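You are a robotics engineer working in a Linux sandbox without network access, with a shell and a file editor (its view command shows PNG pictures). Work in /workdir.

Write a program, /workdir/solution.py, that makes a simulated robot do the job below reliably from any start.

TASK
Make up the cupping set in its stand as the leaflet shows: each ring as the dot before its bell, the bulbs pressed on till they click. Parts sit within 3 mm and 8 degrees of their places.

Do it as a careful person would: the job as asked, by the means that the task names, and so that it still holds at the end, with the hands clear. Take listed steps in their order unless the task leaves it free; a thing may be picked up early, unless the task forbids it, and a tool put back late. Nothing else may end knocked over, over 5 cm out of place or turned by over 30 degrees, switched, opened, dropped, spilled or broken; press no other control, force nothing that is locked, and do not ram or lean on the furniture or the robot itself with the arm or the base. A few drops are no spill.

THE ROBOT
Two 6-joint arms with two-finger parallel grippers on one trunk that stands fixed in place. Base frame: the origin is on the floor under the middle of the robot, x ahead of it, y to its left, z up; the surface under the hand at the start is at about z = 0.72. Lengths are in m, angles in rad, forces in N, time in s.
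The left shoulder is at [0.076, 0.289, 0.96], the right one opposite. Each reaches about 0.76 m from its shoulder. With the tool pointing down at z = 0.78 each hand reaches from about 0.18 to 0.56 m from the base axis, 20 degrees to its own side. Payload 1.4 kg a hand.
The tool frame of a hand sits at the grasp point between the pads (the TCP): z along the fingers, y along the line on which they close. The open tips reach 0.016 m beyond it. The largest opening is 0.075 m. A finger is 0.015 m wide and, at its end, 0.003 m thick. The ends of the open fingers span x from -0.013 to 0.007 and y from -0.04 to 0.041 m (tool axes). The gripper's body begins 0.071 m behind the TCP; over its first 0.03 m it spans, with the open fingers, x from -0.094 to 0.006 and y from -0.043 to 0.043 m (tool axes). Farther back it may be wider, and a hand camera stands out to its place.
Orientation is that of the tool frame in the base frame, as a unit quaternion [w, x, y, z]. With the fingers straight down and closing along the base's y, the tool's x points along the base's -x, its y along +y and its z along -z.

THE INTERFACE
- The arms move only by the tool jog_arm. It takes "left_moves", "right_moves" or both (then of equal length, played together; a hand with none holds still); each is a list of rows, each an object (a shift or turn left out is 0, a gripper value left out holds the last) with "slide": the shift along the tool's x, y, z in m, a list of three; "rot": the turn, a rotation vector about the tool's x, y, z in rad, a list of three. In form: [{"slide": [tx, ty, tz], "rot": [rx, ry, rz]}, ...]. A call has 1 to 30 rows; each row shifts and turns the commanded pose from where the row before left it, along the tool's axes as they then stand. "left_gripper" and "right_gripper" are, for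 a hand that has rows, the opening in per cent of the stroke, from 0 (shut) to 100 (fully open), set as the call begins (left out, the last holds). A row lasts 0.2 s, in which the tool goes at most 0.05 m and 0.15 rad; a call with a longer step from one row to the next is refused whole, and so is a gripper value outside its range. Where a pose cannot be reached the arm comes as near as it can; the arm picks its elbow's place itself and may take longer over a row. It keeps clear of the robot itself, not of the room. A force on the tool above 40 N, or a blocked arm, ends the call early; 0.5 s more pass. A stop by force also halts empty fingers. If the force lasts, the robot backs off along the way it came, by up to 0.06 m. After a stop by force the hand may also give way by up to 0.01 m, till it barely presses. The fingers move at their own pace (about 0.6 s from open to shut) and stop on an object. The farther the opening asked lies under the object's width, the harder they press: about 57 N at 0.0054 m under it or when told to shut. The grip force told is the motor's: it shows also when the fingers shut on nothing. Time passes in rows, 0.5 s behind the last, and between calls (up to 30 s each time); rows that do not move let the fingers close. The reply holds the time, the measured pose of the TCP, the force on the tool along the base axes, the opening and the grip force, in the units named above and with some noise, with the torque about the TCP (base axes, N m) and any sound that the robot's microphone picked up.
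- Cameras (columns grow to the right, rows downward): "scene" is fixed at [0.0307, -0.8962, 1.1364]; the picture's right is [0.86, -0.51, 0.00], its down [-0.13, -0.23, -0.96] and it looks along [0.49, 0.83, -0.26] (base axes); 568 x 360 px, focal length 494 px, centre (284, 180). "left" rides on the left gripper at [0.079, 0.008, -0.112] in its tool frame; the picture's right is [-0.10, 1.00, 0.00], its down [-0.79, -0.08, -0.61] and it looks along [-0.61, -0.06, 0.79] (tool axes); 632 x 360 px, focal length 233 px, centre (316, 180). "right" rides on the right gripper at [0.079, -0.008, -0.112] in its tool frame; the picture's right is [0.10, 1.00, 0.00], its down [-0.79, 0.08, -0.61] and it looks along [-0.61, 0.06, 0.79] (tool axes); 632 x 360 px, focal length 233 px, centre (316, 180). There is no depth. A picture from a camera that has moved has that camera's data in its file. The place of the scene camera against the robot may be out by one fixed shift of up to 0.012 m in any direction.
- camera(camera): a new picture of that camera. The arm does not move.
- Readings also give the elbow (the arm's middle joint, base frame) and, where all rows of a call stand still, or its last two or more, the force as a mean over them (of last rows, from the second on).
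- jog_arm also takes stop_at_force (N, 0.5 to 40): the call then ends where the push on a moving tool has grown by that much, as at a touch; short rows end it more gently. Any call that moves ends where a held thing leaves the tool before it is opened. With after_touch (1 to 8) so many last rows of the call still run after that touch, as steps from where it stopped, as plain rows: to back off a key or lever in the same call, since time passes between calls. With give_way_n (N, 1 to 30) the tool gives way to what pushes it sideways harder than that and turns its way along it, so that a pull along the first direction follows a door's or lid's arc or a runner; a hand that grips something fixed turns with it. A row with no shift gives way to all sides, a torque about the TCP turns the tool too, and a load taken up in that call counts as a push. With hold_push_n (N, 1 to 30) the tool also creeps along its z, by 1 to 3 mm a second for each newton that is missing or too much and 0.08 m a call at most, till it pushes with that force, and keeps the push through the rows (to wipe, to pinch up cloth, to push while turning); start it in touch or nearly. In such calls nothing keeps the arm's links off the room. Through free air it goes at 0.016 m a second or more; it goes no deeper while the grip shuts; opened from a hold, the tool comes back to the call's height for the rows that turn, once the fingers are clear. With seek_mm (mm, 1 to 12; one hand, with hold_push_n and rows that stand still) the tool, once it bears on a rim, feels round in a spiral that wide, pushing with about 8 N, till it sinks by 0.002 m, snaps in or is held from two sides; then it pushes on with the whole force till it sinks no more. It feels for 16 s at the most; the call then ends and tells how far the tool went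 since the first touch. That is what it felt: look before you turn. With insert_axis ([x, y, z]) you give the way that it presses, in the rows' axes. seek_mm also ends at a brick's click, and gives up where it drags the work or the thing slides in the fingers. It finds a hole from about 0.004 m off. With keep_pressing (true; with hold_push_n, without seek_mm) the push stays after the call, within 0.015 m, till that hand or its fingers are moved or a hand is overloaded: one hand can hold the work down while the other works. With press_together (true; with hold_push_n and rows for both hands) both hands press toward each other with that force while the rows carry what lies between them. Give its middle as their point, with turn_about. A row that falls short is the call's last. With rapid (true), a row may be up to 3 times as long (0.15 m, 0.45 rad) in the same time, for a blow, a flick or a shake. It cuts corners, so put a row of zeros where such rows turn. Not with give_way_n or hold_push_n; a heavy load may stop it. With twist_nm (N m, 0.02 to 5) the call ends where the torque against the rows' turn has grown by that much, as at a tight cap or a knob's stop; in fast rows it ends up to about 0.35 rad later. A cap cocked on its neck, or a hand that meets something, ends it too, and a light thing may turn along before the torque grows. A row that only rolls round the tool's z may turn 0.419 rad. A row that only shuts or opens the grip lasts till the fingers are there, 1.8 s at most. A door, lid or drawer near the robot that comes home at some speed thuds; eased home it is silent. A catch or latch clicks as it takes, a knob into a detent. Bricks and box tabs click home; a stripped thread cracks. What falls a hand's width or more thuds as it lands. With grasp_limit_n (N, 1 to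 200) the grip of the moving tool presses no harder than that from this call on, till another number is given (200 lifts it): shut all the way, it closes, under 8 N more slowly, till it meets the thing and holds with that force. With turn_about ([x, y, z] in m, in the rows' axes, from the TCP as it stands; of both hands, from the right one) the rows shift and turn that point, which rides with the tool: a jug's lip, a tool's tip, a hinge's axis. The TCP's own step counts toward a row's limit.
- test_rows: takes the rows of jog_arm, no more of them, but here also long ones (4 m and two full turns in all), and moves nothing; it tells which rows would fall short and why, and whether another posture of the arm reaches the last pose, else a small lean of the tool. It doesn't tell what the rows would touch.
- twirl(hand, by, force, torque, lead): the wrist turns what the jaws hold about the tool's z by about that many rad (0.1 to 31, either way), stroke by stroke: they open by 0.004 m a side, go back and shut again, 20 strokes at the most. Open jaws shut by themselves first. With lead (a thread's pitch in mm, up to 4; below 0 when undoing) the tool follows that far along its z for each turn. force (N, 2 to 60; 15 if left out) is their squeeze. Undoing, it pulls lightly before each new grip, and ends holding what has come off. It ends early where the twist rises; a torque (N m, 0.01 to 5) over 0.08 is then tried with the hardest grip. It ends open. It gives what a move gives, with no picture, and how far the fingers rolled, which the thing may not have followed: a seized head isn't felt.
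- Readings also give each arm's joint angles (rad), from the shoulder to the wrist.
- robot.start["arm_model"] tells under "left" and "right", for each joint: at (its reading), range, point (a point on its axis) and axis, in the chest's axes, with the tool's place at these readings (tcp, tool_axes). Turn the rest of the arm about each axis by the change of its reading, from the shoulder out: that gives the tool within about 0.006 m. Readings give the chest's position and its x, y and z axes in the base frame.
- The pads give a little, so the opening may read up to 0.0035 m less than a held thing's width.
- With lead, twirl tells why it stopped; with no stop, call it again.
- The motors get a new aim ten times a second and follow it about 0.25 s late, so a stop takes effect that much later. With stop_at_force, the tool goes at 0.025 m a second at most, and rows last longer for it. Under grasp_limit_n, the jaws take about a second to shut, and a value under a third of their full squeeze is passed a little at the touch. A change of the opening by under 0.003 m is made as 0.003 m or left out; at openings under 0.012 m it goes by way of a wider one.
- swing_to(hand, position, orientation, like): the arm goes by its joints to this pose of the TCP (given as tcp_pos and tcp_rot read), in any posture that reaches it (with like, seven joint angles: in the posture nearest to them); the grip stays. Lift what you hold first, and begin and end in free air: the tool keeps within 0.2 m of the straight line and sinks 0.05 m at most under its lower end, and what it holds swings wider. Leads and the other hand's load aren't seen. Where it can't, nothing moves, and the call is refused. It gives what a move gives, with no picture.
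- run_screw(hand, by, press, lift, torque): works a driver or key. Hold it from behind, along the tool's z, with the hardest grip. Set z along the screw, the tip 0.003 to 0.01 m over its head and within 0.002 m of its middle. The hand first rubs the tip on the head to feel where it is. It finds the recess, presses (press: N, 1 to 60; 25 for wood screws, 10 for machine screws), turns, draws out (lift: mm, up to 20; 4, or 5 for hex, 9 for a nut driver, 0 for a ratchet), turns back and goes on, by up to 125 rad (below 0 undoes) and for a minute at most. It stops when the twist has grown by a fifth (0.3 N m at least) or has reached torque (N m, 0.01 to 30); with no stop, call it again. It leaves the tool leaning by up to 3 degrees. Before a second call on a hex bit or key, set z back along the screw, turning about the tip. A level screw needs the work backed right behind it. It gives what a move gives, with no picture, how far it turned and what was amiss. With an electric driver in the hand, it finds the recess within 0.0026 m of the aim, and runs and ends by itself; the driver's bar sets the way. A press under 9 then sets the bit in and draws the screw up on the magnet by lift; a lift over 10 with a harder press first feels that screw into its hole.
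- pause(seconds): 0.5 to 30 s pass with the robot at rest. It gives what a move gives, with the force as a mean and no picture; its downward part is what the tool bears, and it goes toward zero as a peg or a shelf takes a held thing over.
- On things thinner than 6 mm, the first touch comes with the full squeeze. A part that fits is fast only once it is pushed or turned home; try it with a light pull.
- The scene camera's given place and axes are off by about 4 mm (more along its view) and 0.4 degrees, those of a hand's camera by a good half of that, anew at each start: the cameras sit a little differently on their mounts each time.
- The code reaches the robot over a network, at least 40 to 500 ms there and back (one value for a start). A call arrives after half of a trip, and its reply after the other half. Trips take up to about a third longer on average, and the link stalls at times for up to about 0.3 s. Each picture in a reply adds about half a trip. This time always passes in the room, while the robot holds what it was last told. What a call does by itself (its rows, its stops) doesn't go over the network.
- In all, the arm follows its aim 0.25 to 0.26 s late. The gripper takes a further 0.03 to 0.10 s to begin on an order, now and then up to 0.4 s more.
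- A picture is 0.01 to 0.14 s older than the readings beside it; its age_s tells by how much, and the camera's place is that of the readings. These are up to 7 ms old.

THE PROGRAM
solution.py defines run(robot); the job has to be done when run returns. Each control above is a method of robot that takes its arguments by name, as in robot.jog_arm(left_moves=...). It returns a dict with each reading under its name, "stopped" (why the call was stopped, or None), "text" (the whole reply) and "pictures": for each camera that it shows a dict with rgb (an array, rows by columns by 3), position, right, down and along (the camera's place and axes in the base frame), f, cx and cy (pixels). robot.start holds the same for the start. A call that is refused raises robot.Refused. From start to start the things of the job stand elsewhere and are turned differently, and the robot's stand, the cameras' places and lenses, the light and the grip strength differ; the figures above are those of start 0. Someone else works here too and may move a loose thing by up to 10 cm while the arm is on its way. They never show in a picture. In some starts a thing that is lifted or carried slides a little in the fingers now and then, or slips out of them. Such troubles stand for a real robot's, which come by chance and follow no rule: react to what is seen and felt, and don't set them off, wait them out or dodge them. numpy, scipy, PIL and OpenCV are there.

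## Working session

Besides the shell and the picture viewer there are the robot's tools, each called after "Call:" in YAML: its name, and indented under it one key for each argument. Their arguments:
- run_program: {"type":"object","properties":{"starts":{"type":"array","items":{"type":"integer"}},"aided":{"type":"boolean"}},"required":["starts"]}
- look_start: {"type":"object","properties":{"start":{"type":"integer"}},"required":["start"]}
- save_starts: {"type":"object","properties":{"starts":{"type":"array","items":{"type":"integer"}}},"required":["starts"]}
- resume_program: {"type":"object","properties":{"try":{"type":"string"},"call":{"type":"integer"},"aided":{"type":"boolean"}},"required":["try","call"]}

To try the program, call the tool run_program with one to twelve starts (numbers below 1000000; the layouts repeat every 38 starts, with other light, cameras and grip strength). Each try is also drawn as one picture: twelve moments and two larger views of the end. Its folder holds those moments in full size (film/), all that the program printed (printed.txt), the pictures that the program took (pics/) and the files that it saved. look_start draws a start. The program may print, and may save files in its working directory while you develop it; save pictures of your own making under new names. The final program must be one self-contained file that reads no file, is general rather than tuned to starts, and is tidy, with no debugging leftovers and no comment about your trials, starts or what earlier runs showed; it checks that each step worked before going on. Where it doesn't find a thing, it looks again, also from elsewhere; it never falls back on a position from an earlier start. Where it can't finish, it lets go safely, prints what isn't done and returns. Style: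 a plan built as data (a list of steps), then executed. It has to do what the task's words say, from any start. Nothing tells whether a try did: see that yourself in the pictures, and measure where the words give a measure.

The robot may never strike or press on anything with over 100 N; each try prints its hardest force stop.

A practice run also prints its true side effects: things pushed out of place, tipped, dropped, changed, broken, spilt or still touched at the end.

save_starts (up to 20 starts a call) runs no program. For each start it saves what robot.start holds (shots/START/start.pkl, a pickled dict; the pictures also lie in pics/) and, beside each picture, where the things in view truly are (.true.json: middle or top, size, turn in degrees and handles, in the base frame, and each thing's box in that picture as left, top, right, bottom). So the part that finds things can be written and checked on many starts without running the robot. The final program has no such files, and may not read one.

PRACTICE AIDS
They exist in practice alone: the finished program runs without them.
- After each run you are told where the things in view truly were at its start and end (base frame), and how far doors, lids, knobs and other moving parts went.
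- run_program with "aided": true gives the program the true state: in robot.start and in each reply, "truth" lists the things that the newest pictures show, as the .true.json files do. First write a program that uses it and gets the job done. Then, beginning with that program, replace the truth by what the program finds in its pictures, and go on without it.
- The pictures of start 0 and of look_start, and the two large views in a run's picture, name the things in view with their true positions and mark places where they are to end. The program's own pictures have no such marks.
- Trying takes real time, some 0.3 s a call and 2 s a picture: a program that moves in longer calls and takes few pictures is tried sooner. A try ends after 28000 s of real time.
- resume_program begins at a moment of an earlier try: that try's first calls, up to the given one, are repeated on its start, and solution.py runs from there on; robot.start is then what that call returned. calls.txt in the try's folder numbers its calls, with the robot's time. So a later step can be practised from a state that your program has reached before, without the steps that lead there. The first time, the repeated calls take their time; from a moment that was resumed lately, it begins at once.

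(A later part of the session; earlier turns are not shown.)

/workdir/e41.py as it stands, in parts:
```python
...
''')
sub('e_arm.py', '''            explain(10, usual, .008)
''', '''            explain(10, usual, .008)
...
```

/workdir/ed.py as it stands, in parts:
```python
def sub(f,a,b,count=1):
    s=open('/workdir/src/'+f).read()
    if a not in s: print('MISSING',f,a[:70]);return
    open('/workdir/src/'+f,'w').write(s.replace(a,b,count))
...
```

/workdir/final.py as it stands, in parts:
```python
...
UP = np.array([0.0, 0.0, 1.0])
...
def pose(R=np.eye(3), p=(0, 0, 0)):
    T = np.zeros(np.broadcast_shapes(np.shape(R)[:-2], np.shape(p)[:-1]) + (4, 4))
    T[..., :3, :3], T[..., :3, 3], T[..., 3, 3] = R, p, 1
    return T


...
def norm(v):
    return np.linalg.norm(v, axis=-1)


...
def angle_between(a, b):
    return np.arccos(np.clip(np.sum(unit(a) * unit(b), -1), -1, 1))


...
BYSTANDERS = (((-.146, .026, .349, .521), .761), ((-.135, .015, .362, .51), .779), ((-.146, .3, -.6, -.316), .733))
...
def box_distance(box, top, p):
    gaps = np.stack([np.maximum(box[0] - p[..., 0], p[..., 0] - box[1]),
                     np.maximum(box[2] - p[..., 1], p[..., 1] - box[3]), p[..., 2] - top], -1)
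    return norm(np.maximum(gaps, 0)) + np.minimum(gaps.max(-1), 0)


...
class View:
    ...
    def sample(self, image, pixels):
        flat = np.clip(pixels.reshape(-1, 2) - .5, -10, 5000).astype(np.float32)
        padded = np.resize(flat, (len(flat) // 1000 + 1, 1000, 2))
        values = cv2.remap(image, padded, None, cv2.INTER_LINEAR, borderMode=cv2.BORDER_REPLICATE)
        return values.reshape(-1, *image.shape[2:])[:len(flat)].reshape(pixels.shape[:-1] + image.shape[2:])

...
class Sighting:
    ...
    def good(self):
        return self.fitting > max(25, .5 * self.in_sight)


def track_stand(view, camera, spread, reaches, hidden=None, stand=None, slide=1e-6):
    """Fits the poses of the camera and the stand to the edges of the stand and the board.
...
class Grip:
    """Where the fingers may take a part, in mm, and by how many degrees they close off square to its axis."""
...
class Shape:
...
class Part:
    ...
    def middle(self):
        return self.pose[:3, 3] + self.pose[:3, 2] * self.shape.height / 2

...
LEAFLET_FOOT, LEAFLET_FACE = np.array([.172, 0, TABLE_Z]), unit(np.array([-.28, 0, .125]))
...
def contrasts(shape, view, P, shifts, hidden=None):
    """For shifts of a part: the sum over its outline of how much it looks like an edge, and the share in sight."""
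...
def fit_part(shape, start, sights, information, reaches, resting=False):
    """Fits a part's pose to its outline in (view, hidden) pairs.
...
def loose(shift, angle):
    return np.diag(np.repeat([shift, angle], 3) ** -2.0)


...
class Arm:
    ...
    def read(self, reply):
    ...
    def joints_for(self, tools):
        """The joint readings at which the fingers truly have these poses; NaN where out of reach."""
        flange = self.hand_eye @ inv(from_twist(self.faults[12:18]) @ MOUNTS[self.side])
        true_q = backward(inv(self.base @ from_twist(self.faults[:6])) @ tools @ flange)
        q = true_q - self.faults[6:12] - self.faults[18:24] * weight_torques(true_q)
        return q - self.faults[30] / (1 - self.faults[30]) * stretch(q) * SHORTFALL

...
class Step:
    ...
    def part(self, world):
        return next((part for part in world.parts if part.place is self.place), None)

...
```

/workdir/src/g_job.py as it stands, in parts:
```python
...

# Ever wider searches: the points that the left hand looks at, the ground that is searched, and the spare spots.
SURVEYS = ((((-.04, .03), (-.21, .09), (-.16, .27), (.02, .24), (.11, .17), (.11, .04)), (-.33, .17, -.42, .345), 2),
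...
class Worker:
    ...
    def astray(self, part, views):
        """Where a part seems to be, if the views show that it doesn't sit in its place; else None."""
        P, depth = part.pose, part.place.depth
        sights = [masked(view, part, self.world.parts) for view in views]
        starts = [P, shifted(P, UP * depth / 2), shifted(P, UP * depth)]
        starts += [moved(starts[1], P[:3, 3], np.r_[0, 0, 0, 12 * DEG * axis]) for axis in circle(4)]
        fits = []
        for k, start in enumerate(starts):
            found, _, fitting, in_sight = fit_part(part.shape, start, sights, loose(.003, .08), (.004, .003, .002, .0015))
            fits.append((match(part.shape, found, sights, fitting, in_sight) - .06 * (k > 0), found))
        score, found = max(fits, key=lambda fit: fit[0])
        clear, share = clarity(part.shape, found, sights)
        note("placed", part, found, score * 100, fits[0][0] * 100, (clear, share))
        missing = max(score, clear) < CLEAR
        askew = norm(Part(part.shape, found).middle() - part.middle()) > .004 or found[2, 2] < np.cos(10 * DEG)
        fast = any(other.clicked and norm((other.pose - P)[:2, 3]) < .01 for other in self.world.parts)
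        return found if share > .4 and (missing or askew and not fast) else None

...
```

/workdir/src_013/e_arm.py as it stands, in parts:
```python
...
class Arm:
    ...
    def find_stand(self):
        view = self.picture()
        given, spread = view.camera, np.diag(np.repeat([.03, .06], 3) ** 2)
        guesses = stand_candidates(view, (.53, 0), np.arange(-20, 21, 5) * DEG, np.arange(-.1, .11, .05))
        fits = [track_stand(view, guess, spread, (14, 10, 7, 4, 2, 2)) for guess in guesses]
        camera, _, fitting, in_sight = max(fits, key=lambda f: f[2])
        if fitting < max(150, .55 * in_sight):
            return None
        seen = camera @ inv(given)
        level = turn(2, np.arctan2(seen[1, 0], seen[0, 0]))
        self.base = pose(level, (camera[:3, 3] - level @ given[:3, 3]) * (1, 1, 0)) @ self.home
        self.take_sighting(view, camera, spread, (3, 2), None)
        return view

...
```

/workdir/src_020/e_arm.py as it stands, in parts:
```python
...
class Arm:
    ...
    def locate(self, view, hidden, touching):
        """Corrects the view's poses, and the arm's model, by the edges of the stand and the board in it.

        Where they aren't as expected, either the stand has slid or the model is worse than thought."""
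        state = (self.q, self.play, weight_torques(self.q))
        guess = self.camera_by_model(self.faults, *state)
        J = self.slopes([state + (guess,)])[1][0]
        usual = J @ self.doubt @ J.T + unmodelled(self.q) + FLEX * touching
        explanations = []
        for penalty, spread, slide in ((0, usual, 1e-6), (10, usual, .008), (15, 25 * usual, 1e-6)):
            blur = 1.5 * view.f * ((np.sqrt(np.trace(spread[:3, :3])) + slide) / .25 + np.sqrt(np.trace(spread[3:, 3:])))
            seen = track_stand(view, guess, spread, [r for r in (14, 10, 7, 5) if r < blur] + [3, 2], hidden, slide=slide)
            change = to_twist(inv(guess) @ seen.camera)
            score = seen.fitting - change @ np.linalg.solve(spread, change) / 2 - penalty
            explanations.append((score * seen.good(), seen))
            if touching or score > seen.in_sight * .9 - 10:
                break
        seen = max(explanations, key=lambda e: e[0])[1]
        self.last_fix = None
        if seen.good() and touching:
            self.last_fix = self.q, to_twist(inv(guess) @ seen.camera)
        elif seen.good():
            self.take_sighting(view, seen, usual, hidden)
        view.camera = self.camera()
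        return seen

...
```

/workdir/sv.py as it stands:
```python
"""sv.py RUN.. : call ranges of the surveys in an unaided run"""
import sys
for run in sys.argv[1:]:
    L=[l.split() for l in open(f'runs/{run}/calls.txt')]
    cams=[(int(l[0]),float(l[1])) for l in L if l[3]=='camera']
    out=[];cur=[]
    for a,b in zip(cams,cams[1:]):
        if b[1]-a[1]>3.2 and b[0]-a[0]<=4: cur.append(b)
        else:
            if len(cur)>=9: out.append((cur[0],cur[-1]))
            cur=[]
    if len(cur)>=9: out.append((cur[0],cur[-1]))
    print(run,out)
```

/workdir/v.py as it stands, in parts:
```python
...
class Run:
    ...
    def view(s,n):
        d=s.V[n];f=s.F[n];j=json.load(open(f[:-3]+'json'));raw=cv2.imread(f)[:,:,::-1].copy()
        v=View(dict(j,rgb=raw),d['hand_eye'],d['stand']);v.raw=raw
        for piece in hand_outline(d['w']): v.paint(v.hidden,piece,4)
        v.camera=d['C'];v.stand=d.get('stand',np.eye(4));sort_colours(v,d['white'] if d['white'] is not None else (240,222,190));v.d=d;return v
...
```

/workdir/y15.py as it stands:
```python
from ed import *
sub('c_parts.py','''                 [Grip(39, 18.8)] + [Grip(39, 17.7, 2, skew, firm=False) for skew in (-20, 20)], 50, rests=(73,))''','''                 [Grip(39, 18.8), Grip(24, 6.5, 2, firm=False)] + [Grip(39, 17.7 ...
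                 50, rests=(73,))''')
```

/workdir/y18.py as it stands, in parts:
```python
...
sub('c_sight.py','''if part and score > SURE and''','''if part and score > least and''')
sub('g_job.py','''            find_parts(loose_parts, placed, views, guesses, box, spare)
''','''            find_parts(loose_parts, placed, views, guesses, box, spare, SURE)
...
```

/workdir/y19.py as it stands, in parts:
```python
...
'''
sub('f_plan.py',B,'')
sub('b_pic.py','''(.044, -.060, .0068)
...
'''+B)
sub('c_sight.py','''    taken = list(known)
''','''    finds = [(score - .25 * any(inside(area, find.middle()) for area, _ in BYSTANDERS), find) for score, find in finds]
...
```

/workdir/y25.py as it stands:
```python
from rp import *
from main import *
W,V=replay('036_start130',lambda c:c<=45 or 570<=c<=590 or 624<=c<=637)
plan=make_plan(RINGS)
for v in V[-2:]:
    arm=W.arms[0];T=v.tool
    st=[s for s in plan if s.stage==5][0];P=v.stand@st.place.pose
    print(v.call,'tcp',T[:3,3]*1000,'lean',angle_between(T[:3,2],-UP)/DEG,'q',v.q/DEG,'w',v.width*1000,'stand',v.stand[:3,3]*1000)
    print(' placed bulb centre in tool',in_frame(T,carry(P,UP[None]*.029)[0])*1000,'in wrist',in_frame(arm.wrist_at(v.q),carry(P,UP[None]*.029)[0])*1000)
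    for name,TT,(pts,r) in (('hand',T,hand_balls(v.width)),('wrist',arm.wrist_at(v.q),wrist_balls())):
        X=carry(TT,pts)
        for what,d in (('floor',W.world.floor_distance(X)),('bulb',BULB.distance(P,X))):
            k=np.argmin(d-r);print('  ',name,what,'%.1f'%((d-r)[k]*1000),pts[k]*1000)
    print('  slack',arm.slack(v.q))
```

```bash
cd /workdir && awk 'length>120{print FNR": "$0}' final.py
```

```text
439:     return Shape(colour + " ring", colour, [[(0, 12.3), (10, 12.3)]], [Grip(5, 12.3), Grip(6.7, 12.3, .9)], 5, bore=.0083)
444: MUSHROOM = Shape("mushroom", "jade", [[(0, 6.5), (34, 6.5)], [(33, 10), (36, 17), (39, 18.8), (44, 16.6), (48, 11), (50, 4)]],
445:                  [Grip(39, 18.8), Grip(15, 6.5, 2, firm=False)] + [Grip(39, 17.7, 2, skew, firm=False) for skew in (-20, 20)],
617:         values = values / 2 + np.clip(view.sample(view.blueness, inner) - view.sample(view.blueness, outer), -.3, .3) / .6
784:     values, shares = (sum(x)[0] for x in zip(*[contrasts(shape, v, P, np.zeros((1, 3)), hidden) for v, hidden in sights]))
984: HAND_BULK = np.array([(87, 0, -121, 25), (-44, 0, -150, 34), (-84, 0, -78, 35), (0, 0, 0, 40), (-44, 0, -210, 34)]) / 1000
1121:         seen = max((track_stand(view, guess, spread, (14, 10, 7, 4, 2, 2)) for guess in guesses), key=lambda s: s.fitting)
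1141:             blur = 1.5 * view.f * ((np.sqrt(np.trace(spread[:3, :3])) + slide) / .25 + np.sqrt(np.trace(spread[3:, 3:])))
1142:             seen = track_stand(view, guess, spread, [r for r in (14, 10, 7, 5) if r < blur] + [3, 2], hidden, stand, slide)
1144:             explanations.append(((seen.fitting - change @ np.linalg.solve(spread, change) / 2 - penalty) * seen.good(), seen))
1278:         gaps = np.minimum.reduce([(points - LEAFLET_FOOT) @ LEAFLET_FACE] + [box_distance(*b, points) for b in BYSTANDERS])
1499:     options = arm.joints_for(pose(turns @ T[:3, :3], T[:3, 3] + UP * max(0, height - T[2, 3]) - np.outer(pulls, outward)))
1653:         for x, y, heading, tilt in ((.32, -.2, -.2, .4), (.3, -.22, -.5, .45), (.36, -.15, -.1, .5), (.3, -.1, -.3, .3)):
1759:             found, _, fitting, in_sight = fit_part(part.shape, start, sights, loose(.003, .08), (.004, .003, .002, .0015))
1795:             return norm(part.middle() - planned.middle()) < .006 and angle_between(part.pose[:3, 2], planned.pose[:3, 2]) < .25
1864:         """Lowers the held part from over this height till it bears on something. Returns its drift before it touched."""
```

```bash
cd /workdir && sed -n '612,619p;780,786p;1118,1122p' final.py
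```

```text
    inner, outer = (5, 1.5) if shape.look == "glass" else (2, 2.5)
    inner, outer = pixels - inner * across, pixels + outer * across
    look = evidence(view, shape.look)
    values = (view.sample(look, inner) - view.sample(look, outer)) / 2
    if shape.look == "glass":
        values = values / 2 + np.clip(view.sample(view.blueness, inner) - view.sample(view.blueness, outer), -.3, .3) / .6
    return (values * seen).mean(1), seen.mean(1)



def clarity(shape, P, sights):
    """How clearly a part shows at this pose: 1 at best, 0 for not at all; and in how many views."""
    values, shares = (sum(x)[0] for x in zip(*[contrasts(shape, v, P, np.zeros((1, 3)), hidden) for v, hidden in sights]))
    return values / (shares + .3), shares

        """Looks for the stand all over the first picture, and so places the arm in the world."""
        given, spread = view.camera, np.diag(np.repeat([.03, .06], 3) ** 2)
        guesses = stand_candidates(view, (.53, 0), .3, np.arange(-20, 21, 5) * DEG, np.arange(-.1, .11, .05))
        seen = max((track_stand(view, guess, spread, (14, 10, 7, 4, 2, 2)) for guess in guesses), key=lambda s: s.fitting)
        if not seen.good() or seen.fitting < 150:
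```

```bash
cd /workdir && cat > /tmp/e.py <<'EOF'
from ed import *
sub('c_parts.py','''    return Shape(colour + " ring", colour, [[(0, 12.3), (10, 12.3)]], [Grip(5, 12.3), Grip(6.7, 12.3, .9)], 5, bore=.0083)
''','''    return Shape(colour + " ring", colour, [[(0, 12.3), (10, 12.3)]],
                 [Grip(5, 12.3), Grip(6.7, 12.3, .9)], 5, bore=.0083)
''')
sub('c_parts.py','''MUSHROOM = Shape("mushroom", "jade", [[(0, 6.5), (34, 6.5)], [(33, 10), (36, 17), (39, 18.8), (44, 16.6), (48, 11), (50, 4)]],
                 [Grip(39, 18.8), Grip(15, 6.5, 2, firm=False)] + [Grip(39, 17.7, 2, skew, firm=False) for skew in (-20, 20)],
                 50, rests=(73,))
''','''MUSHROOM = Shape("mushroom", "jade", [[(0, 6.5), (34, 6.5)],
                                      [(33, 10), (36, 17), (39, 18.8), (44, 16.6), (48, 11), (50, 4)]],
                 [Grip(39, 18.8), Grip(15, 6.5, 2, firm=False)]
                 + [Grip(39, 17.7, 2, skew, firm=False) for skew in (-20, 20)], 50, rests=(73,))
''')
sub('c_sight.py','''        values = values / 2 + np.clip(view.sample(view.blueness, inner) - view.sample(view.blueness, outer), -.3, .3) / .6
''','''        bluer = view.sample(view.blueness, inner) - view.sample(view.blueness, outer)
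        values = values / 2 + np.clip(bluer, -.3, .3) / .6
''')
sub('c_sight.py','''    values, shares = (sum(x)[0] for x in zip(*[contrasts(shape, v, P, np.zeros((1, 3)), hidden) for v, hidden in sights]))
''','''    seen = [contrasts(shape, view, P, np.zeros((1, 3)), hidden) for view, hidden in sights]
    values, shares = (sum(x)[0] for x in zip(*seen))
''')
sub('e_arm.py','''HAND_BULK = np.array([(87, 0, -121, 25), (-44, 0, -150, 34), (-84, 0, -78, 35), (0, 0, 0, 40), (-44, 0, -210, 34)]) / 1000
''','''HAND_BULK = np.array([(87, 0, -121, 25), (-44, 0, -150, 34), (-84, 0, -78, 35),
                      (0, 0, 0, 40), (-44, 0, -210, 34)]) / 1000
''')
sub('e_arm.py','''        seen = max((track_stand(view, guess, spread, (14, 10, 7, 4, 2, 2)) for guess in guesses), key=lambda s: s.fitting)
''','''        fits = [track_stand(view, guess, spread, (14, 10, 7, 4, 2, 2)) for guess in guesses]
        seen = max(fits, key=lambda fit: fit.fitting)
''')
sub('e_arm.py','''            blur = 1.5 * view.f * ((np.sqrt(np.trace(spread[:3, :3])) + slide) / .25 + np.sqrt(np.trace(spread[3:, 3:])))
            seen = track_stand(view, guess, spread, [r for r in (14, 10, 7, 5) if r < blur] + [3, 2], hidden, stand, slide)
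''','''            shift, angle = np.sqrt(np.trace(spread[:3, :3])), np.sqrt(np.trace(spread[3:, 3:]))
            reaches = [r for r in (14, 10, 7, 5) if r < 1.5 * view.f * ((shift + slide) / .25 + angle)] + [3, 2]
            seen = track_stand(view, guess, spread, reaches, hidden, stand, slide)
''')
sub('e_arm.py','''            explanations.append(((seen.fitting - change @ np.linalg.solve(spread, change) / 2 - penalty) * seen.good(), seen))
''','''            score = seen.fitting - change @ np.linalg.solve(spread, change) / 2 - penalty
            explanations.append((score * seen.good(), seen))
''')
sub('f_plan.py','''        gaps = np.minimum.reduce([(points - LEAFLET_FOOT) @ LEAFLET_FACE] + [box_distance(*b, points) for b in BYSTANDERS])
''','''        leaflet = (points - LEAFLET_FOOT) @ LEAFLET_FACE
        gaps = np.minimum.reduce([leaflet] + [box_distance(*bystander, points) for bystander in BYSTANDERS])
''')
sub('f_plan.py','''    options = arm.joints_for(pose(turns @ T[:3, :3], T[:3, 3] + UP * max(0, height - T[2, 3]) - np.outer(pulls, outward)))
''','''    spots = T[:3, 3] + UP * max(0, height - T[2, 3]) - np.outer(pulls, outward)
    options = arm.joints_for(pose(turns @ T[:3, :3], spots))
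''')
sub('g_job.py','''        for x, y, heading, tilt in ((.32, -.2, -.2, .4), (.3, -.22, -.5, .45), (.36, -.15, -.1, .5), (.3, -.1, -.3, .3)):
''','''        for x, y, heading, tilt in OVERVIEWS:
''')
sub('g_job.py','''# Ever wider searches:''','''# From where the left hand looks for the stand: x and y from its arm's base, heading and tilt.
OVERVIEWS = (.32, -.2, -.2, .4), (.3, -.22, -.5, .45), (.36, -.15, -.1, .5), (.3, -.1, -.3, .3)
# Ever wider searches:''')
sub('g_job.py','''        fits = []
        for k, start in enumerate(starts):
            found, _, fitting, in_sight = fit_part(part.shape, start, sights, loose(.003, .08), (.004, .003, .002, .0015))
''','''        fits, information = [], loose(.003, .08)
        for k, start in enumerate(starts):
            found, _, fitting, in_sight = fit_part(part.shape, start, sights, information, (.004, .003, .002, .0015))
''')
sub('g_job.py','''            return norm(part.middle() - planned.middle()) < .006 and angle_between(part.pose[:3, 2], planned.pose[:3, 2]) < .25
''','''            turned = angle_between(part.pose[:3, 2], planned.pose[:3, 2])
            return norm(part.middle() - planned.middle()) < .006 and turned < .25
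''')
sub('g_job.py','''till it bears on something. Returns its drift before it touched."""''','''till it bears on something. Returns its drift on the way."""''')
EOF
PYTHONPATH=. python /tmp/e.py && python build.py && python lint.py; awk 'length>120{print FNR": "$0}' final.py; python - <<'EOF'
import re
s=open('/workdir/final.py').read()
print([s[:m.start()].count('\n')+1 for m in re.finditer(r'\n\n\n\n',s)], [i+1 for i,l in enumerate(s.split('\n')) if l!=l.rstrip()])
EOF
```

```text
unused def run
[] []
```

```bash
cd /workdir && diff <(cat tmp/p1a.txt tmp/p1b.txt | cut -d' ' -f1,4-) <(cat tmp/p2a.txt tmp/p2b.txt | cut -d' ' -f1,4-); python y25.py | head -4; cp final.py solution.py; cp final.py final_037.py; rm -rf src_037; cp -r src src_037
```

```text
31c31
< 30 pur:r4,4(3.3) gre:l25,25(3.7)
---
> 30 pur:r4,4(3.3) gre:l25,25(3.7) >bul:r15,15(0.6)
633 tcp [-112.9  121.3  786.2] lean 25.920382484622046 q [-36.1  43.5   1.2 -69.5   4.3  25.6] w 45.0 stand [-0.9 -0.8  0. ]
 placed bulb centre in tool [-98.1  -0.1   4.1] in wrist [-93.2  38.7   1.3]
   hand floor 34.6 [ 5.8 25.1 15.5]
   hand bulb 40.6 [-81.  -29.5 -52. ]
```

Call:
run_program:
  starts: [142,143,144,145,146,147,148,149,150,151,152,153]

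```text
start 142: the program ran to its end; ended at 1150 s after 719 calls; force stops 0; side effects: none; picture: runs/037_start142/film.png
truly, at the start (base frame, m): tiny cupping bell middle [0.496, 0.211, 0.759], turned -66.0 degrees; size ring middle [0.344, 0.289, 0.725], turned -18.0 degrees; small cupping bell middle [0.588, 0.173, 0.759], turned -172.0 degrees; size ring middle [0.356, -0.02, 0.731], turned 141.0 degrees; medium cupping bell middle [0.629, -0.101, 0.759], turned -77.0 degrees; size ring middle [0.297, -0.278, 0.725], turned 145.0 degrees; large cupping bell middle [0.504, -0.231, 0.759], turned -55.0 degrees; size ring middle [0.318, -0.081, 0.725], turned -155.0 degrees; glide oil bottle middle [0.589, -0.21, 0.771], turned 123.0 degrees; jade mushroom middle [0.621, 0.107, 0.753], turned -18.0 degrees; suction bulb middle [0.296, 0.106, 0.736], turned 151.0 degrees; suction bulb middle [0.382, 0.292, 0.736], turned -46.0 degrees; suction bulb middle [0.402, -0.155, 0.751], turned -90.0 degrees; suction bulb middle [0.402, -0.225, 0.751], turned -90.0 degrees; yellow toner plug middle [0.392, -0.334, 0.726], turned 90.0 degrees; cupping stand middle [0.51, -0.01, 0.74], turned -90.0 degrees
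truly, at the end (base frame, m): tiny cupping bell middle [0.488, 0.097, 0.775], turned -81.0 degrees; size ring middle [0.487, 0.097, 0.788], turned -50.0 degrees; small cupping bell middle [0.488, 0.037, 0.775], turned -152.0 degrees; size ring middle [0.488, 0.037, 0.788], turned -125.0 degrees; medium cupping bell middle [0.487, -0.031, 0.775], turned -83.0 degrees; size ring middle [0.487, -0.031, 0.789], turned -58.0 degrees; large cupping bell middle [0.487, -0.107, 0.775], turned -40.0 degrees; size ring middle [0.486, -0.107, 0.789], turned 104.0 degrees; glide oil bottle middle [0.553, 0.059, 0.779], turned 153.0 degrees; jade mushroom middle [0.554, -0.07, 0.761], turned 4.0 degrees; suction bulb middle [0.488, 0.097, 0.818], turned 134.0 degrees; suction bulb middle [0.488, 0.037, 0.818], turned -110.0 degrees; suction bulb middle [0.487, -0.107, 0.818], turned -82.0 degrees; suction bulb middle [0.487, -0.031, 0.818], turned -68.0 degrees; red toner plug middle [0.392, -0.419, 0.726], turned 90.0 degrees; purple toner plug middle [0.392, -0.377, 0.726], turned 90.0 degrees
setback: stopped in row 5 (right hand): the held thing left the tool; the commanded pose is now the measured one

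start 143: the program ran to its end; ended at 1223 s after 649 calls; force stops 0; side effects: none; picture: runs/037_start143/film.png
truly, at the start (base frame, m): tiny cupping bell middle [0.469, 0.158, 0.759], turned -158.0 degrees; size ring middle [0.369, 0.289, 0.725], turned -4.0 degrees; small cupping bell middle [0.614, -0.032, 0.759], turned 88.0 degrees; size ring middle [0.394, -0.008, 0.733], turned -75.0 degrees; medium cupping bell middle [0.646, -0.216, 0.759], turned 73.0 degrees; size ring middle [0.279, -0.015, 0.725], turned 1.0 degrees; large cupping bell middle [0.478, -0.21, 0.759], turned -90.0 degrees; size ring middle [0.299, -0.064, 0.725], turned -158.0 degrees; glide oil bottle middle [0.65, -0.092, 0.771], turned -61.0 degrees; jade mushroom middle [0.648, 0.131, 0.753], turned -48.0 degrees; suction bulb middle [0.329, 0.209, 0.736], turned -113.0 degrees; suction bulb middle [0.419, 0.105, 0.744], turned 46.0 degrees; suction bulb middle [0.406, -0.133, 0.744], turned 35.0 degrees; suction bulb middle [0.391, -0.306, 0.736], turned 121.0 degrees; yellow toner plug middle [0.392, -0.334, 0.726], turned 90.0 degrees; cupping stand middle [0.51, -0.01, 0.74], turned -90.0 degrees
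truly, at the end (base frame, m): tiny cupping bell middle [0.486, 0.097, 0.775], turned -164.0 degrees; size ring middle [0.486, 0.096, 0.788], turned -73.0 degrees; small cupping bell middle [0.486, 0.037, 0.775], turned 59.0 degrees; size ring middle [0.486, 0.037, 0.788], turned 29.0 degrees; medium cupping bell middle [0.487, -0.031, 0.775], turned 116.0 degrees; size ring middle [0.486, -0.031, 0.789], turned 88.0 degrees; large cupping bell middle [0.486, -0.105, 0.775], turned -52.0 degrees; size ring middle [0.486, -0.105, 0.789], turned -106.0 degrees; glide oil bottle middle [0.552, 0.059, 0.779], turned -47.0 degrees; jade mushroom middle [0.552, -0.07, 0.761], turned -71.0 degrees; suction bulb middle [0.486, 0.037, 0.818], turned 154.0 degrees; suction bulb middle [0.486, 0.097, 0.818], turned -171.0 degrees; suction bulb middle [0.487, -0.031, 0.818], turned -61.0 degrees; suction bulb middle [0.486, -0.105, 0.818], turned 56.0 degrees; red toner plug middle [0.392, -0.419, 0.726], turned 90.0 degrees; purple toner plug middle [0.392, -0.377, 0.726], turned 90.0 degrees

start 144: the program ran to its end; ended at 1408 s after 823 calls; force stops 0; side effects: none; picture: runs/037_start144/film.png
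truly, at the start (base frame, m): tiny cupping bell middle [0.487, 0.304, 0.759], turned 15.0 degrees; size ring middle [0.402, 0.304, 0.733], turned 103.0 degrees; small cupping bell middle [0.585, 0.29, 0.759], turned 114.0 degrees; size ring middle [0.323, -0.197, 0.725], turned 177.0 degrees; medium cupping bell middle [0.555, -0.11, 0.759], turned -90.0 degrees; size ring middle [0.297, -0.004, 0.725], turned 144.0 degrees; large cupping bell middle [0.478, -0.11, 0.759], turned -90.0 degrees; size ring middle [0.307, 0.061, 0.725], turned 97.0 degrees; glide oil bottle middle [0.622, 0.106, 0.771], turned 41.0 degrees; jade mushroom middle [0.616, 0.165, 0.753], turned -71.0 degrees; suction bulb middle [0.302, 0.204, 0.736], turned -65.0 degrees; suction bulb middle [0.326, 0.158, 0.736], turned 38.0 degrees; suction bulb middle [0.429, -0.183, 0.736], turned 26.0 degrees; suction bulb middle [0.398, -0.078, 0.744], turned -157.0 degrees; purple face towel middle [0.45, 0.526, 0.743], its own corners [[0.378, 0.604, 0.728], [0.372, 0.447, 0.739], [0.514, 0.455, 0.753], [0.466, 0.582, 0.763]], 29% lying open; white towel dish middle [0.45, 0.525, 0.74], turned -90.0 degrees
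truly, at the end (base frame, m): tiny cupping bell middle [0.485, 0.197, 0.775], turned -14.0 degrees; size ring middle [0.485, 0.197, 0.788], turned 91.0 degrees; small cupping bell middle [0.487, 0.137, 0.775], turned 124.0 degrees; size ring middle [0.487, 0.137, 0.788], turned -144.0 degrees; medium cupping bell middle [0.486, 0.069, 0.775], turned -68.0 degrees; size ring middle [0.486, 0.069, 0.789], turned 78.0 degrees; large cupping bell middle [0.488, -0.006, 0.775], turned -82.0 degrees; size ring middle [0.487, -0.006, 0.789], turned 179.0 degrees; glide oil bottle middle [0.552, 0.161, 0.779], turned 49.0 degrees; jade mushroom middle [0.553, 0.031, 0.761], turned -101.0 degrees; suction bulb middle [0.485, 0.197, 0.818], turned 13.0 degrees; suction bulb middle [0.487, 0.137, 0.818], turned -101.0 degrees; suction bulb middle [0.488, -0.006, 0.818], turned -57.0 degrees; suction bulb middle [0.486, 0.069, 0.818], turned -155.0 degrees; blue toner plug middle [0.392, -0.404, 0.726], turned 90.0 degrees; orange toner plug middle [0.392, -0.362, 0.726], turned 90.0 degrees
setback: the bulb has gone down behind its bell

start 145: the program ran to its end; ended at 1849 s after 937 calls; force stops 0; side effects: none; picture: runs/037_start145/film.png
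truly, at the start (base frame, m): tiny cupping bell middle [0.542, 0.23, 0.759], turned -116.0 degrees; size ring middle [0.355, 0.341, 0.725], turned 84.0 degrees; small cupping bell middle [0.602, 0.214, 0.759], turned -164.0 degrees; size ring middle [0.337, -0.09, 0.725], turned 63.0 degrees; medium cupping bell middle [0.675, 0.003, 0.759], turned 0.0 degrees; size ring middle [0.347, -0.228, 0.725], turned 84.0 degrees; large cupping bell middle [0.568, -0.221, 0.757], turned -79.0 degrees; size ring middle [0.445, 0.067, 0.733], turned -90.0 degrees; glide oil bottle middle [0.641, -0.159, 0.771], turned 148.0 degrees; jade mushroom middle [0.669, 0.152, 0.753], turned -140.0 degrees; suction bulb middle [0.341, 0.259, 0.736], turned 177.0 degrees; suction bulb middle [0.331, 0.131, 0.736], turned 172.0 degrees; suction bulb middle [0.508, -0.253, 0.736], turned -52.0 degrees; suction bulb middle [0.486, -0.154, 0.744], turned -75.0 degrees; yellow toner plug middle [0.442, -0.284, 0.726], turned 90.0 degrees; purple toner plug middle [0.442, -0.327, 0.726], turned 90.0 degrees
truly, at the end (base frame, m): tiny cupping bell middle [0.537, 0.147, 0.775], turned -127.0 degrees; size ring middle [0.537, 0.147, 0.788], turned -52.0 degrees; small cupping bell middle [0.536, 0.087, 0.775], turned -164.0 degrees; size ring middle [0.536, 0.087, 0.788], turned 91.0 degrees; medium cupping bell middle [0.537, 0.019, 0.775], turned 33.0 degrees; size ring middle [0.537, 0.02, 0.789], turned 121.0 degrees; large cupping bell middle [0.536, -0.056, 0.775], turned -41.0 degrees; size ring middle [0.536, -0.056, 0.789], turned -99.0 degrees; glide oil bottle middle [0.604, 0.11, 0.779], turned 170.0 degrees; jade mushroom middle [0.603, -0.021, 0.761], turned 174.0 degrees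; suction bulb middle [0.537, 0.019, 0.818], turned 119.0 degrees; suction bulb middle [0.536, 0.087, 0.818], turned 160.0 degrees; suction bulb middle [0.536, -0.056, 0.818], turned -134.0 degrees; suction bulb middle [0.537, 0.147, 0.818], turned -97.0 degrees; orange toner plug middle [0.442, -0.412, 0.726], turned 90.0 degrees; blue toner plug middle [0.442, -0.454, 0.726], turned 90.0 degrees
setback: the fingers missed the blue ring
setback: the fingers missed the blue ring
setback: the fingers missed the blue ring
setback: the fingers missed the blue ring

start 146: the program ran to its end; ended at 1151 s after 757 calls; force stops 0; side effects: none; picture: runs/037_start146/film.png
truly, at the start (base frame, m): tiny cupping bell middle [0.535, 0.211, 0.759], turned 175.0 degrees; size ring middle [0.343, 0.066, 0.725], turned 142.0 degrees; small cupping bell middle [0.682, 0.118, 0.759], turned -45.0 degrees; size ring middle [0.351, -0.311, 0.725], turned -84.0 degrees; medium cupping bell middle [0.678, -0.005, 0.759], turned -19.0 degrees; size ring middle [0.359, -0.007, 0.725], turned 154.0 degrees; large cupping bell middle [0.568, -0.194, 0.759], turned -118.0 degrees; size ring middle [0.373, -0.093, 0.725], turned -126.0 degrees; glide oil bottle middle [0.673, -0.23, 0.771], turned -42.0 degrees; jade mushroom middle [0.67, 0.19, 0.753], turned -90.0 degrees; suction bulb middle [0.341, 0.14, 0.736], turned -167.0 degrees; suction bulb middle [0.475, 0.179, 0.744], turned -157.0 degrees; suction bulb middle [0.452, -0.155, 0.751], turned -90.0 degrees; suction bulb middle [0.452, -0.225, 0.751], turned -90.0 degrees; yellow toner plug middle [0.442, -0.334, 0.726], turned 90.0 degrees; purple toner plug middle [0.442, -0.377, 0.726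], turned 90.0 degrees
truly, at the end (base frame, m): tiny cupping bell middle [0.536, 0.097, 0.775], turned 158.0 degrees; size ring middle [0.537, 0.097, 0.788], turned 45.0 degrees; small cupping bell middle [0.536, 0.036, 0.775], turned -39.0 degrees; size ring middle [0.536, 0.036, 0.788], turned -75.0 degrees; medium cupping bell middle [0.536, -0.032, 0.775], turned 4.0 degrees; size ring middle [0.536, -0.032, 0.789], turned -40.0 degrees; large cupping bell middle [0.537, -0.106, 0.775], turned -107.0 degrees; size ring middle [0.537, -0.106, 0.789], turned -22.0 degrees; glide oil bottle middle [0.602, 0.059, 0.779], turned -12.0 degrees; jade mushroom middle [0.603, -0.07, 0.761], turned -135.0 degrees; suction bulb middle [0.536, 0.097, 0.818], turned 136.0 degrees; suction bulb middle [0.536, 0.036, 0.818], turned -147.0 degrees; suction bulb middle [0.536, -0.032, 0.818], turned -83.0 degrees; suction bulb middle [0.537, -0.106, 0.818], turned -74.0 degrees; red toner plug middle [0.442, -0.419, 0.726], turned 90.0 degrees; purple toner plug middle [0.442, -0.377, 0.726], turned 90.0 degrees

start 147: the program ran to its end; ended at 1306 s after 733 calls; force stops 0; side effects: none; picture: runs/037_start147/film.png
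truly, at the start (base frame, m): tiny cupping bell middle [0.538, 0.189, 0.759], turned 161.0 degrees; size ring middle [0.449, 0.155, 0.733], turned 72.0 degrees; small cupping bell middle [0.684, 0.017, 0.759], turned 2.0 degrees; size ring middle [0.35, -0.334, 0.725], turned -152.0 degrees; medium cupping bell middle [0.697, -0.136, 0.759], turned 180.0 degrees; size ring middle [0.347, -0.197, 0.725], turned 141.0 degrees; large cupping bell middle [0.556, -0.307, 0.759], turned 48.0 degrees; size ring middle [0.357, -0.109, 0.725], turned 121.0 degrees; glide oil bottle middle [0.615, -0.227, 0.771], turned -79.0 degrees; jade mushroom middle [0.693, -0.08, 0.753], turned 178.0 degrees; suction bulb middle [0.381, 0.067, 0.736], turned 156.0 degrees; suction bulb middle [0.376, 0.261, 0.736], turned 64.0 degrees; suction bulb middle [0.452, -0.205, 0.751], turned -90.0 degrees; suction bulb middle [0.452, -0.275, 0.751], turned -90.0 degrees; yellow toner plug middle [0.442, -0.384, 0.726], turned 90.0 degrees; purple toner plug middle [0.442, -0.427, 0.726], turned 90.0 degrees
truly, at the end (base frame, m): tiny cupping bell middle [0.536, 0.047, 0.775], turned 147.0 degrees; size ring middle [0.537, 0.047, 0.788], turned 130.0 degrees; small cupping bell middle [0.535, -0.012, 0.775], turned -77.0 degrees; size ring middle [0.536, -0.012, 0.788], turned 123.0 degrees; medium cupping bell middle [0.536, -0.082, 0.775], turned 172.0 degrees; size ring middle [0.535, -0.082, 0.789], turned 23.0 degrees; large cupping bell middle [0.534, -0.157, 0.775], turned 75.0 degrees; size ring middle [0.534, -0.157, 0.789], turned 17.0 degrees; glide oil bottle middle [0.602, 0.009, 0.779], turned -57.0 degrees; jade mushroom middle [0.602, -0.12, 0.761], turned 170.0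 degrees; suction bulb middle [0.535, -0.012, 0.818], turned -165.0 degrees; suction bulb middle [0.536, 0.047, 0.818], turned 107.0 degrees; suction bulb middle [0.534, -0.157, 0.818], turned -83.0 degrees; suction bulb middle [0.536, -0.082, 0.818], turned -68.0 degrees; purple toner plug middle [0.442, -0.427, 0.726], turned 90.0 degrees; yellow toner plug middle [0.442, -0.384, 0.726], turned 90.0 degrees
setback: the small bell isn't where it was

start 148: the program ran to its end; ended at 1129 s after 745 calls; force stops 0; side effects: none; picture: runs/037_start148/film.png
truly, at the start (base frame, m): tiny cupping bell middle [0.517, 0.169, 0.759], turned 129.0 degrees; size ring middle [0.39, 0.242, 0.725], turned 47.0 degrees; small cupping bell middle [0.61, 0.153, 0.759], turned 75.0 degrees; size ring middle [0.404, -0.174, 0.73], turned 154.0 degrees; medium cupping bell middle [0.696, -0.252, 0.759], turned 158.0 degrees; size ring middle [0.44, -0.364, 0.725], turned 152.0 degrees; large cupping bell middle [0.528, -0.26, 0.759], turned -90.0 degrees; size ring middle [0.373, -0.109, 0.725], turned -158.0 degrees; glide oil bottle middle [0.703, -0.182, 0.771], turned 25.0 degrees; jade mushroom middle [0.687, -0.008, 0.753], turned 26.0 degrees; suction bulb middle [0.342, 0.036, 0.736], turned 117.0 degrees; suction bulb middle [0.337, 0.114, 0.736], turned 168.0 degrees; suction bulb middle [0.452, -0.205, 0.751], turned -90.0 degrees; suction bulb middle [0.452, -0.275, 0.751], turned -90.0 degrees; yellow toner plug middle [0.442, -0.384, 0.726], turned 90.0 degrees; purple toner plug middle [0.442, -0.427, 0.726], turned 90.0 degrees
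truly, at the end (base frame, m): tiny cupping bell middle [0.536, 0.048, 0.775], turned 126.0 degrees; size ring middle [0.535, 0.047, 0.788], turned -74.0 degrees; small cupping bell middle [0.536, -0.014, 0.775], turned 42.0 degrees; size ring middle [0.535, -0.014, 0.788], turned 43.0 degrees; medium cupping bell middle [0.537, -0.082, 0.775], turned 172.0 degrees; size ring middle [0.537, -0.082, 0.789], turned -25.0 degrees; large cupping bell middle [0.537, -0.157, 0.775], turned -74.0 degrees; size ring middle [0.537, -0.157, 0.789], turned 91.0 degrees; glide oil bottle middle [0.602, 0.01, 0.779], turned 48.0 degrees; jade mushroom middle [0.603, -0.12, 0.761], turned 4.0 degrees; suction bulb middle [0.536, -0.014, 0.818], turned 166.0 degrees; suction bulb middle [0.536, 0.048, 0.818], turned 158.0 degrees; suction bulb middle [0.537, -0.082, 0.818], turned -82.0 degrees; suction bulb middle [0.537, -0.157, 0.818], turned -75.0 degrees; purple toner plug middle [0.442, -0.427, 0.726], turned 90.0 degrees; yellow toner plug middle [0.442, -0.384, 0.726], turned 90.0 degrees

start 149: the program ran to its end; ended at 1087 s after 717 calls; force stops 0; side effects: none; picture: runs/037_start149/film.png
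truly, at the start (base frame, m): tiny cupping bell middle [0.462, 0.258, 0.733], turned 148.0 degrees; size ring middle [0.428, 0.212, 0.725], turned 95.0 degrees; small cupping bell middle [0.627, 0.051, 0.759], turned 80.0 degrees; size ring middle [0.368, -0.083, 0.733], turned -87.0 degrees; medium cupping bell middle [0.652, -0.239, 0.759], turned 0.0 degrees; size ring middle [0.262, -0.289, 0.725], turned 113.0 degrees; large cupping bell middle [0.478, -0.26, 0.759], turned -90.0 degrees; size ring middle [0.298, -0.118, 0.725], turned 39.0 degrees; glide oil bottle middle [0.642, -0.018, 0.771], turned -18.0 degrees; jade mushroom middle [0.651, -0.139, 0.753], turned -151.0 degrees; suction bulb middle [0.331, 0.238, 0.736], turned 34.0 degrees; suction bulb middle [0.272, 0.116, 0.736], turned -38.0 degrees; suction bulb middle [0.402, -0.205, 0.751], turned -90.0 degrees; suction bulb middle [0.468, -0.357, 0.736], turned -152.0 degrees; purple face towel middle [0.45, 0.376, 0.743], its own corners [[0.378, 0.454, 0.728], [0.372, 0.297, 0.739], [0.514, 0.305, 0.753], [0.466, 0.432, 0.763]], 29% lying open; white towel dish middle [0.45, 0.375, 0.74], turned -90.0 degrees
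truly, at the end (base frame, m): tiny cupping bell middle [0.487, 0.048, 0.775], turned 28.0 degrees; size ring middle [0.487, 0.047, 0.788], turned 12.0 degrees; small cupping bell middle [0.488, -0.012, 0.775], turned 89.0 degrees; size ring middle [0.488, -0.013, 0.788], turned 153.0 degrees; medium cupping bell middle [0.486, -0.08, 0.775], turned 9.0 degrees; size ring middle [0.486, -0.081, 0.789], turned -13.0 degrees; large cupping bell middle [0.488, -0.155, 0.775], turned -82.0 degrees; size ring middle [0.487, -0.155, 0.789], turned -21.0 degrees; glide oil bottle middle [0.554, 0.01, 0.779], turned -10.0 degrees; jade mushroom middle [0.553, -0.121, 0.761], turned -145.0 degrees; suction bulb middle [0.487, 0.048, 0.818], turned 82.0 degrees; suction bulb middle [0.488, -0.155, 0.818], turned -115.0 degrees; suction bulb middle [0.486, -0.08, 0.818], turned -60.0 degrees; suction bulb middle [0.488, -0.012, 0.818], turned -130.0 degrees; purple toner plug middle [0.392, -0.427, 0.726], turned 90.0 degrees; yellow toner plug middle [0.392, -0.384, 0.726], turned 90.0 degrees

start 150: the program ran to its end; ended at 1005 s after 647 calls; force stops 0; side effects: none; picture: runs/037_start150/film.png
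truly, at the start (base frame, m): tiny cupping bell middle [0.491, 0.238, 0.759], turned -91.0 degrees; size ring middle [0.352, 0.093, 0.73], turned -42.0 degrees; small cupping bell middle [0.545, 0.16, 0.759], turned -90.0 degrees; size ring middle [0.367, -0.085, 0.733], turned -161.0 degrees; medium cupping bell middle [0.59, -0.208, 0.759], turned -43.0 degrees; size ring middle [0.318, -0.284, 0.725], turned 159.0 degrees; large cupping bell middle [0.478, -0.227, 0.759], turned 159.0 degrees; size ring middle [0.268, -0.229, 0.725], turned 136.0 degrees; glide oil bottle middle [0.637, -0.05, 0.771], turned -147.0 degrees; jade mushroom middle [0.629, 0.132, 0.753], turned -71.0 degrees; suction bulb middle [0.285, 0.063, 0.736], turned 140.0 degrees; suction bulb middle [0.444, 0.181, 0.744], turned -25.0 degrees; suction bulb middle [0.397, -0.288, 0.736], turned -113.0 degrees; suction bulb middle [0.402, -0.225, 0.751], turned -90.0 degrees; yellow toner plug middle [0.392, -0.334, 0.726], turned 90.0 degrees; purple toner plug middle [0.392, -0.377, 0.726], turned 90.0 degrees
truly, at the end (base frame, m): tiny cupping bell middle [0.488, 0.099, 0.775], turned -112.0 degrees; size ring middle [0.487, 0.099, 0.788], turned 14.0 degrees; small cupping bell middle [0.488, 0.037, 0.775], turned -70.0 degrees; size ring middle [0.488, 0.037, 0.788], turned -125.0 degrees; medium cupping bell middle [0.486, -0.031, 0.775], turned -22.0 degrees; size ring middle [0.486, -0.03, 0.789], turned 81.0 degrees; large cupping bell middle [0.487, -0.105, 0.775], turned 175.0 degrees; size ring middle [0.487, -0.106, 0.789], turned 151.0 degrees; glide oil bottle middle [0.553, 0.059, 0.779], turned -133.0 degrees; jade mushroom middle [0.553, -0.07, 0.761], turned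 -85.0 degrees; suction bulb middle [0.488, 0.099, 0.818], turned 175.0 degrees; suction bulb middle [0.486, -0.031, 0.818], turned 56.0 degrees; suction bulb middle [0.488, 0.037, 0.818], turned -147.0 degrees; suction bulb middle [0.487, -0.105, 0.818], turned -52.0 degrees; red toner plug middle [0.392, -0.419, 0.726], turned 90.0 degrees; purple toner plug middle [0.392, -0.377, 0.726], turned 90.0 degrees

start 151: the program ran to its end; ended at 1272 s after 857 calls; force stops 0; side effects: none; picture: runs/037_start151/film.png
truly, at the start (base frame, m): tiny cupping bell middle [0.525, 0.24, 0.759], turned -90.0 degrees; size ring middle [0.426, 0.352, 0.725], turned -11.0 degrees; small cupping bell middle [0.645, 0.26, 0.759], turned 164.0 degrees; size ring middle [0.4, -0.17, 0.729], turned -137.0 degrees; medium cupping bell middle [0.683, -0.01, 0.759], turned 2.0 degrees; size ring middle [0.345, 0.031, 0.725], turned -172.0 degrees; large cupping bell middle [0.539, -0.206, 0.759], turned -86.0 degrees; size ring middle [0.402, 0.009, 0.73], turned 22.0 degrees; glide oil bottle middle [0.668, -0.13, 0.771], turned 112.0 degrees; jade mushroom middle [0.689, 0.094, 0.753], turned 107.0 degrees; suction bulb middle [0.363, 0.149, 0.736], turned 71.0 degrees; suction bulb middle [0.497, 0.32, 0.736], turned 20.0 degrees; suction bulb middle [0.452, -0.105, 0.751], turned -90.0 degrees; suction bulb middle [0.452, -0.175, 0.751], turned -90.0 degrees; yellow toner plug middle [0.442, -0.284, 0.726], turned 90.0 degrees; purple toner plug middle [0.442, -0.327, 0.726], turned 90.0 degrees
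truly, at the end (base frame, m): tiny cupping bell middle [0.538, 0.148, 0.775], turned -97.0 degrees; size ring middle [0.538, 0.148, 0.788], turned -102.0 degrees; small cupping bell middle [0.537, 0.087, 0.775], turned 156.0 degrees; size ring middle [0.536, 0.087, 0.788], turned 13.0 degrees; medium cupping bell middle [0.537, 0.019, 0.775], turned 39.0 degrees; size ring middle [0.537, 0.02, 0.789], turned 175.0 degrees; large cupping bell middle [0.537, -0.055, 0.775], turned -71.0 degrees; size ring middle [0.537, -0.055, 0.789], turned 166.0 degrees; glide oil bottle middle [0.604, 0.11, 0.779], turned 134.0 degrees; jade mushroom middle [0.603, -0.021, 0.761], turned 69.0 degrees; suction bulb middle [0.537, 0.087, 0.818], turned 154.0 degrees; suction bulb middle [0.538, 0.148, 0.818], turned 121.0 degrees; suction bulb middle [0.537, 0.019, 0.818], turned -75.0 degrees; suction bulb middle [0.537, -0.055, 0.818], turned -83.0 degrees; orange toner plug middle [0.442, -0.412, 0.726], turned 90.0 degrees; red toner plug middle [0.442, -0.369, 0.726], turned 90.0 degrees

start 152: the program ran to its end; ended at 1198 s after 758 calls; force stops 0; side effects: none; picture: runs/037_start152/film.png
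truly, at the start (base frame, m): tiny cupping bell middle [0.49, 0.116, 0.759], turned -70.0 degrees; size ring middle [0.355, 0.016, 0.731], turned 131.0 degrees; small cupping bell middle [0.547, 0.14, 0.759], turned -90.0 degrees; size ring middle [0.311, -0.097, 0.725], turned 90.0 degrees; medium cupping bell middle [0.555, -0.26, 0.759], turned -90.0 degrees; size ring middle [0.296, -0.037, 0.725], turned 108.0 degrees; large cupping bell middle [0.478, -0.26, 0.759], turned -90.0 degrees; size ring middle [0.295, -0.159, 0.725], turned 162.0 degrees; glide oil bottle middle [0.613, -0.173, 0.771], turned -79.0 degrees; jade mushroom middle [0.623, 0.072, 0.753], turned -147.0 degrees; suction bulb middle [0.406, 0.238, 0.736], turned -102.0 degrees; suction bulb middle [0.37, 0.091, 0.744], turned 2.0 degrees; suction bulb middle [0.417, -0.241, 0.744], turned 77.0 degrees; suction bulb middle [0.411, -0.343, 0.736], turned -145.0 degrees; cupping stand middle [0.51, -0.06, 0.74], turned -90.0 degrees; yellow toner plug middle [0.392, -0.384, 0.726], turned 90.0 degrees
truly, at the end (base frame, m): tiny cupping bell middle [0.486, 0.047, 0.775], turned -75.0 degrees; size ring middle [0.487, 0.047, 0.788], turned -95.0 degrees; small cupping bell middle [0.487, -0.013, 0.775], turned -71.0 degrees; size ring middle [0.487, -0.014, 0.788], turned -176.0 degrees; medium cupping bell middle [0.487, -0.081, 0.775], turned -69.0 degrees; size ring middle [0.487, -0.082, 0.789], turned 28.0 degrees; large cupping bell middle [0.484, -0.157, 0.775], turned -75.0 degrees; size ring middle [0.483, -0.157, 0.789], turned 135.0 degrees; glide oil bottle middle [0.553, 0.009, 0.779], turned -57.0 degrees; jade mushroom middle [0.552, -0.122, 0.761], turned -23.0 degrees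; suction bulb middle [0.486, 0.047, 0.818], turned 72.0 degrees; suction bulb middle [0.487, -0.081, 0.818], turned -119.0 degrees; suction bulb middle [0.487, -0.013, 0.818], turned -170.0 degrees; suction bulb middle [0.484, -0.157, 0.818], turned -166.0 degrees; yellow toner plug middle [0.392, -0.384, 0.726], turned 90.0 degrees; purple toner plug middle [0.392, -0.427, 0.726], turned 90.0 degrees
setback: stopped in row 9 (left hand): the held thing left the tool; the commanded pose is now the measured one

start 153: the program ran to its end; ended at 1307 s after 774 calls; force stops 0; side effects: none; picture: runs/037_start153/film.png
truly, at the start (base frame, m): tiny cupping bell middle [0.479, 0.261, 0.759], turned 134.0 degrees; size ring middle [0.309, 0.346, 0.725], turned -172.0 degrees; small cupping bell middle [0.651, 0.233, 0.759], turned 157.0 degrees; size ring middle [0.312, 0.071, 0.725], turned 20.0 degrees; medium cupping bell middle [0.615, -0.094, 0.759], turned -85.0 degrees; size ring middle [0.316, -0.088, 0.725], turned -29.0 degrees; large cupping bell middle [0.478, -0.11, 0.759], turned -90.0 degrees; size ring middle [0.398, 0.015, 0.735], turned -162.0 degrees; glide oil bottle middle [0.632, -0.029, 0.771], turned 38.0 degrees; jade mushroom middle [0.622, 0.122, 0.753], turned 100.0 degrees; suction bulb middle [0.422, 0.333, 0.744], turned -172.0 degrees; suction bulb middle [0.301, 0.184, 0.736], turned -148.0 degrees; suction bulb middle [0.439, -0.2, 0.736], turned -172.0 degrees; suction bulb middle [0.402, -0.125, 0.751], turned -90.0 degrees; yellow toner plug middle [0.392, -0.234, 0.726], turned 90.0 degrees; purple toner plug middle [0.392, -0.277, 0.726], turned 90.0 degrees
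truly, at the end (base frame, m): tiny cupping bell middle [0.487, 0.198, 0.775], turned 111.0 degrees; size ring middle [0.487, 0.198, 0.788], turned -159.0 degrees; small cupping bell middle [0.488, 0.136, 0.775], turned 158.0 degrees; size ring middle [0.487, 0.136, 0.788], turned -4.0 degrees; medium cupping bell middle [0.488, 0.07, 0.775], turned -62.0 degrees; size ring middle [0.488, 0.069, 0.789], turned -128.0 degrees; large cupping bell middle [0.486, -0.006, 0.775], turned -75.0 degrees; size ring middle [0.486, -0.007, 0.789], turned 175.0 degrees; glide oil bottle middle [0.554, 0.16, 0.779], turned 53.0 degrees; jade mushroom middle [0.554, 0.03, 0.761], turned 92.0 degrees; suction bulb middle [0.488, 0.07, 0.818], turned 162.0 degrees; suction bulb middle [0.487, 0.198, 0.818], turned 157.0 degrees; suction bulb middle [0.488, 0.136, 0.818], turned -111.0 degrees; suction bulb middle [0.486, -0.006, 0.818], turned -82.0 degrees; blue toner plug middle [0.392, -0.404, 0.726], turned 90.0 degrees; orange toner plug middle [0.392, -0.362, 0.726], turned 90.0 degrees
setback: the bulb has been moved
```

```bash
cd /workdir; python sv.py 037_start145 037_start142 037_start152 037_start144 037_start147
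```

```text
037_start145 [((5, 12.4), (36, 128.7)), ((454, 855.4), (481, 953.9)), ((499, 987.1), (526, 1087.3)), ((546, 1122.2), (574, 1223.7)), ((594, 1259.5), (620, 1349.3))]
037_start142 [((5, 13.8), (36, 116.3)), ((402, 625.8), (429, 710.2))]
037_start152 [((5, 12.3), (37, 121.5)), ((90, 200.7), (116, 293.9))]
037_start144 [((5, 16.0), (37, 130.2)), ((583, 965.6), (604, 1025.5))]
037_start147 [((5, 11.9), (36, 126.6)), ((282, 519.7), (314, 608.8))]
```

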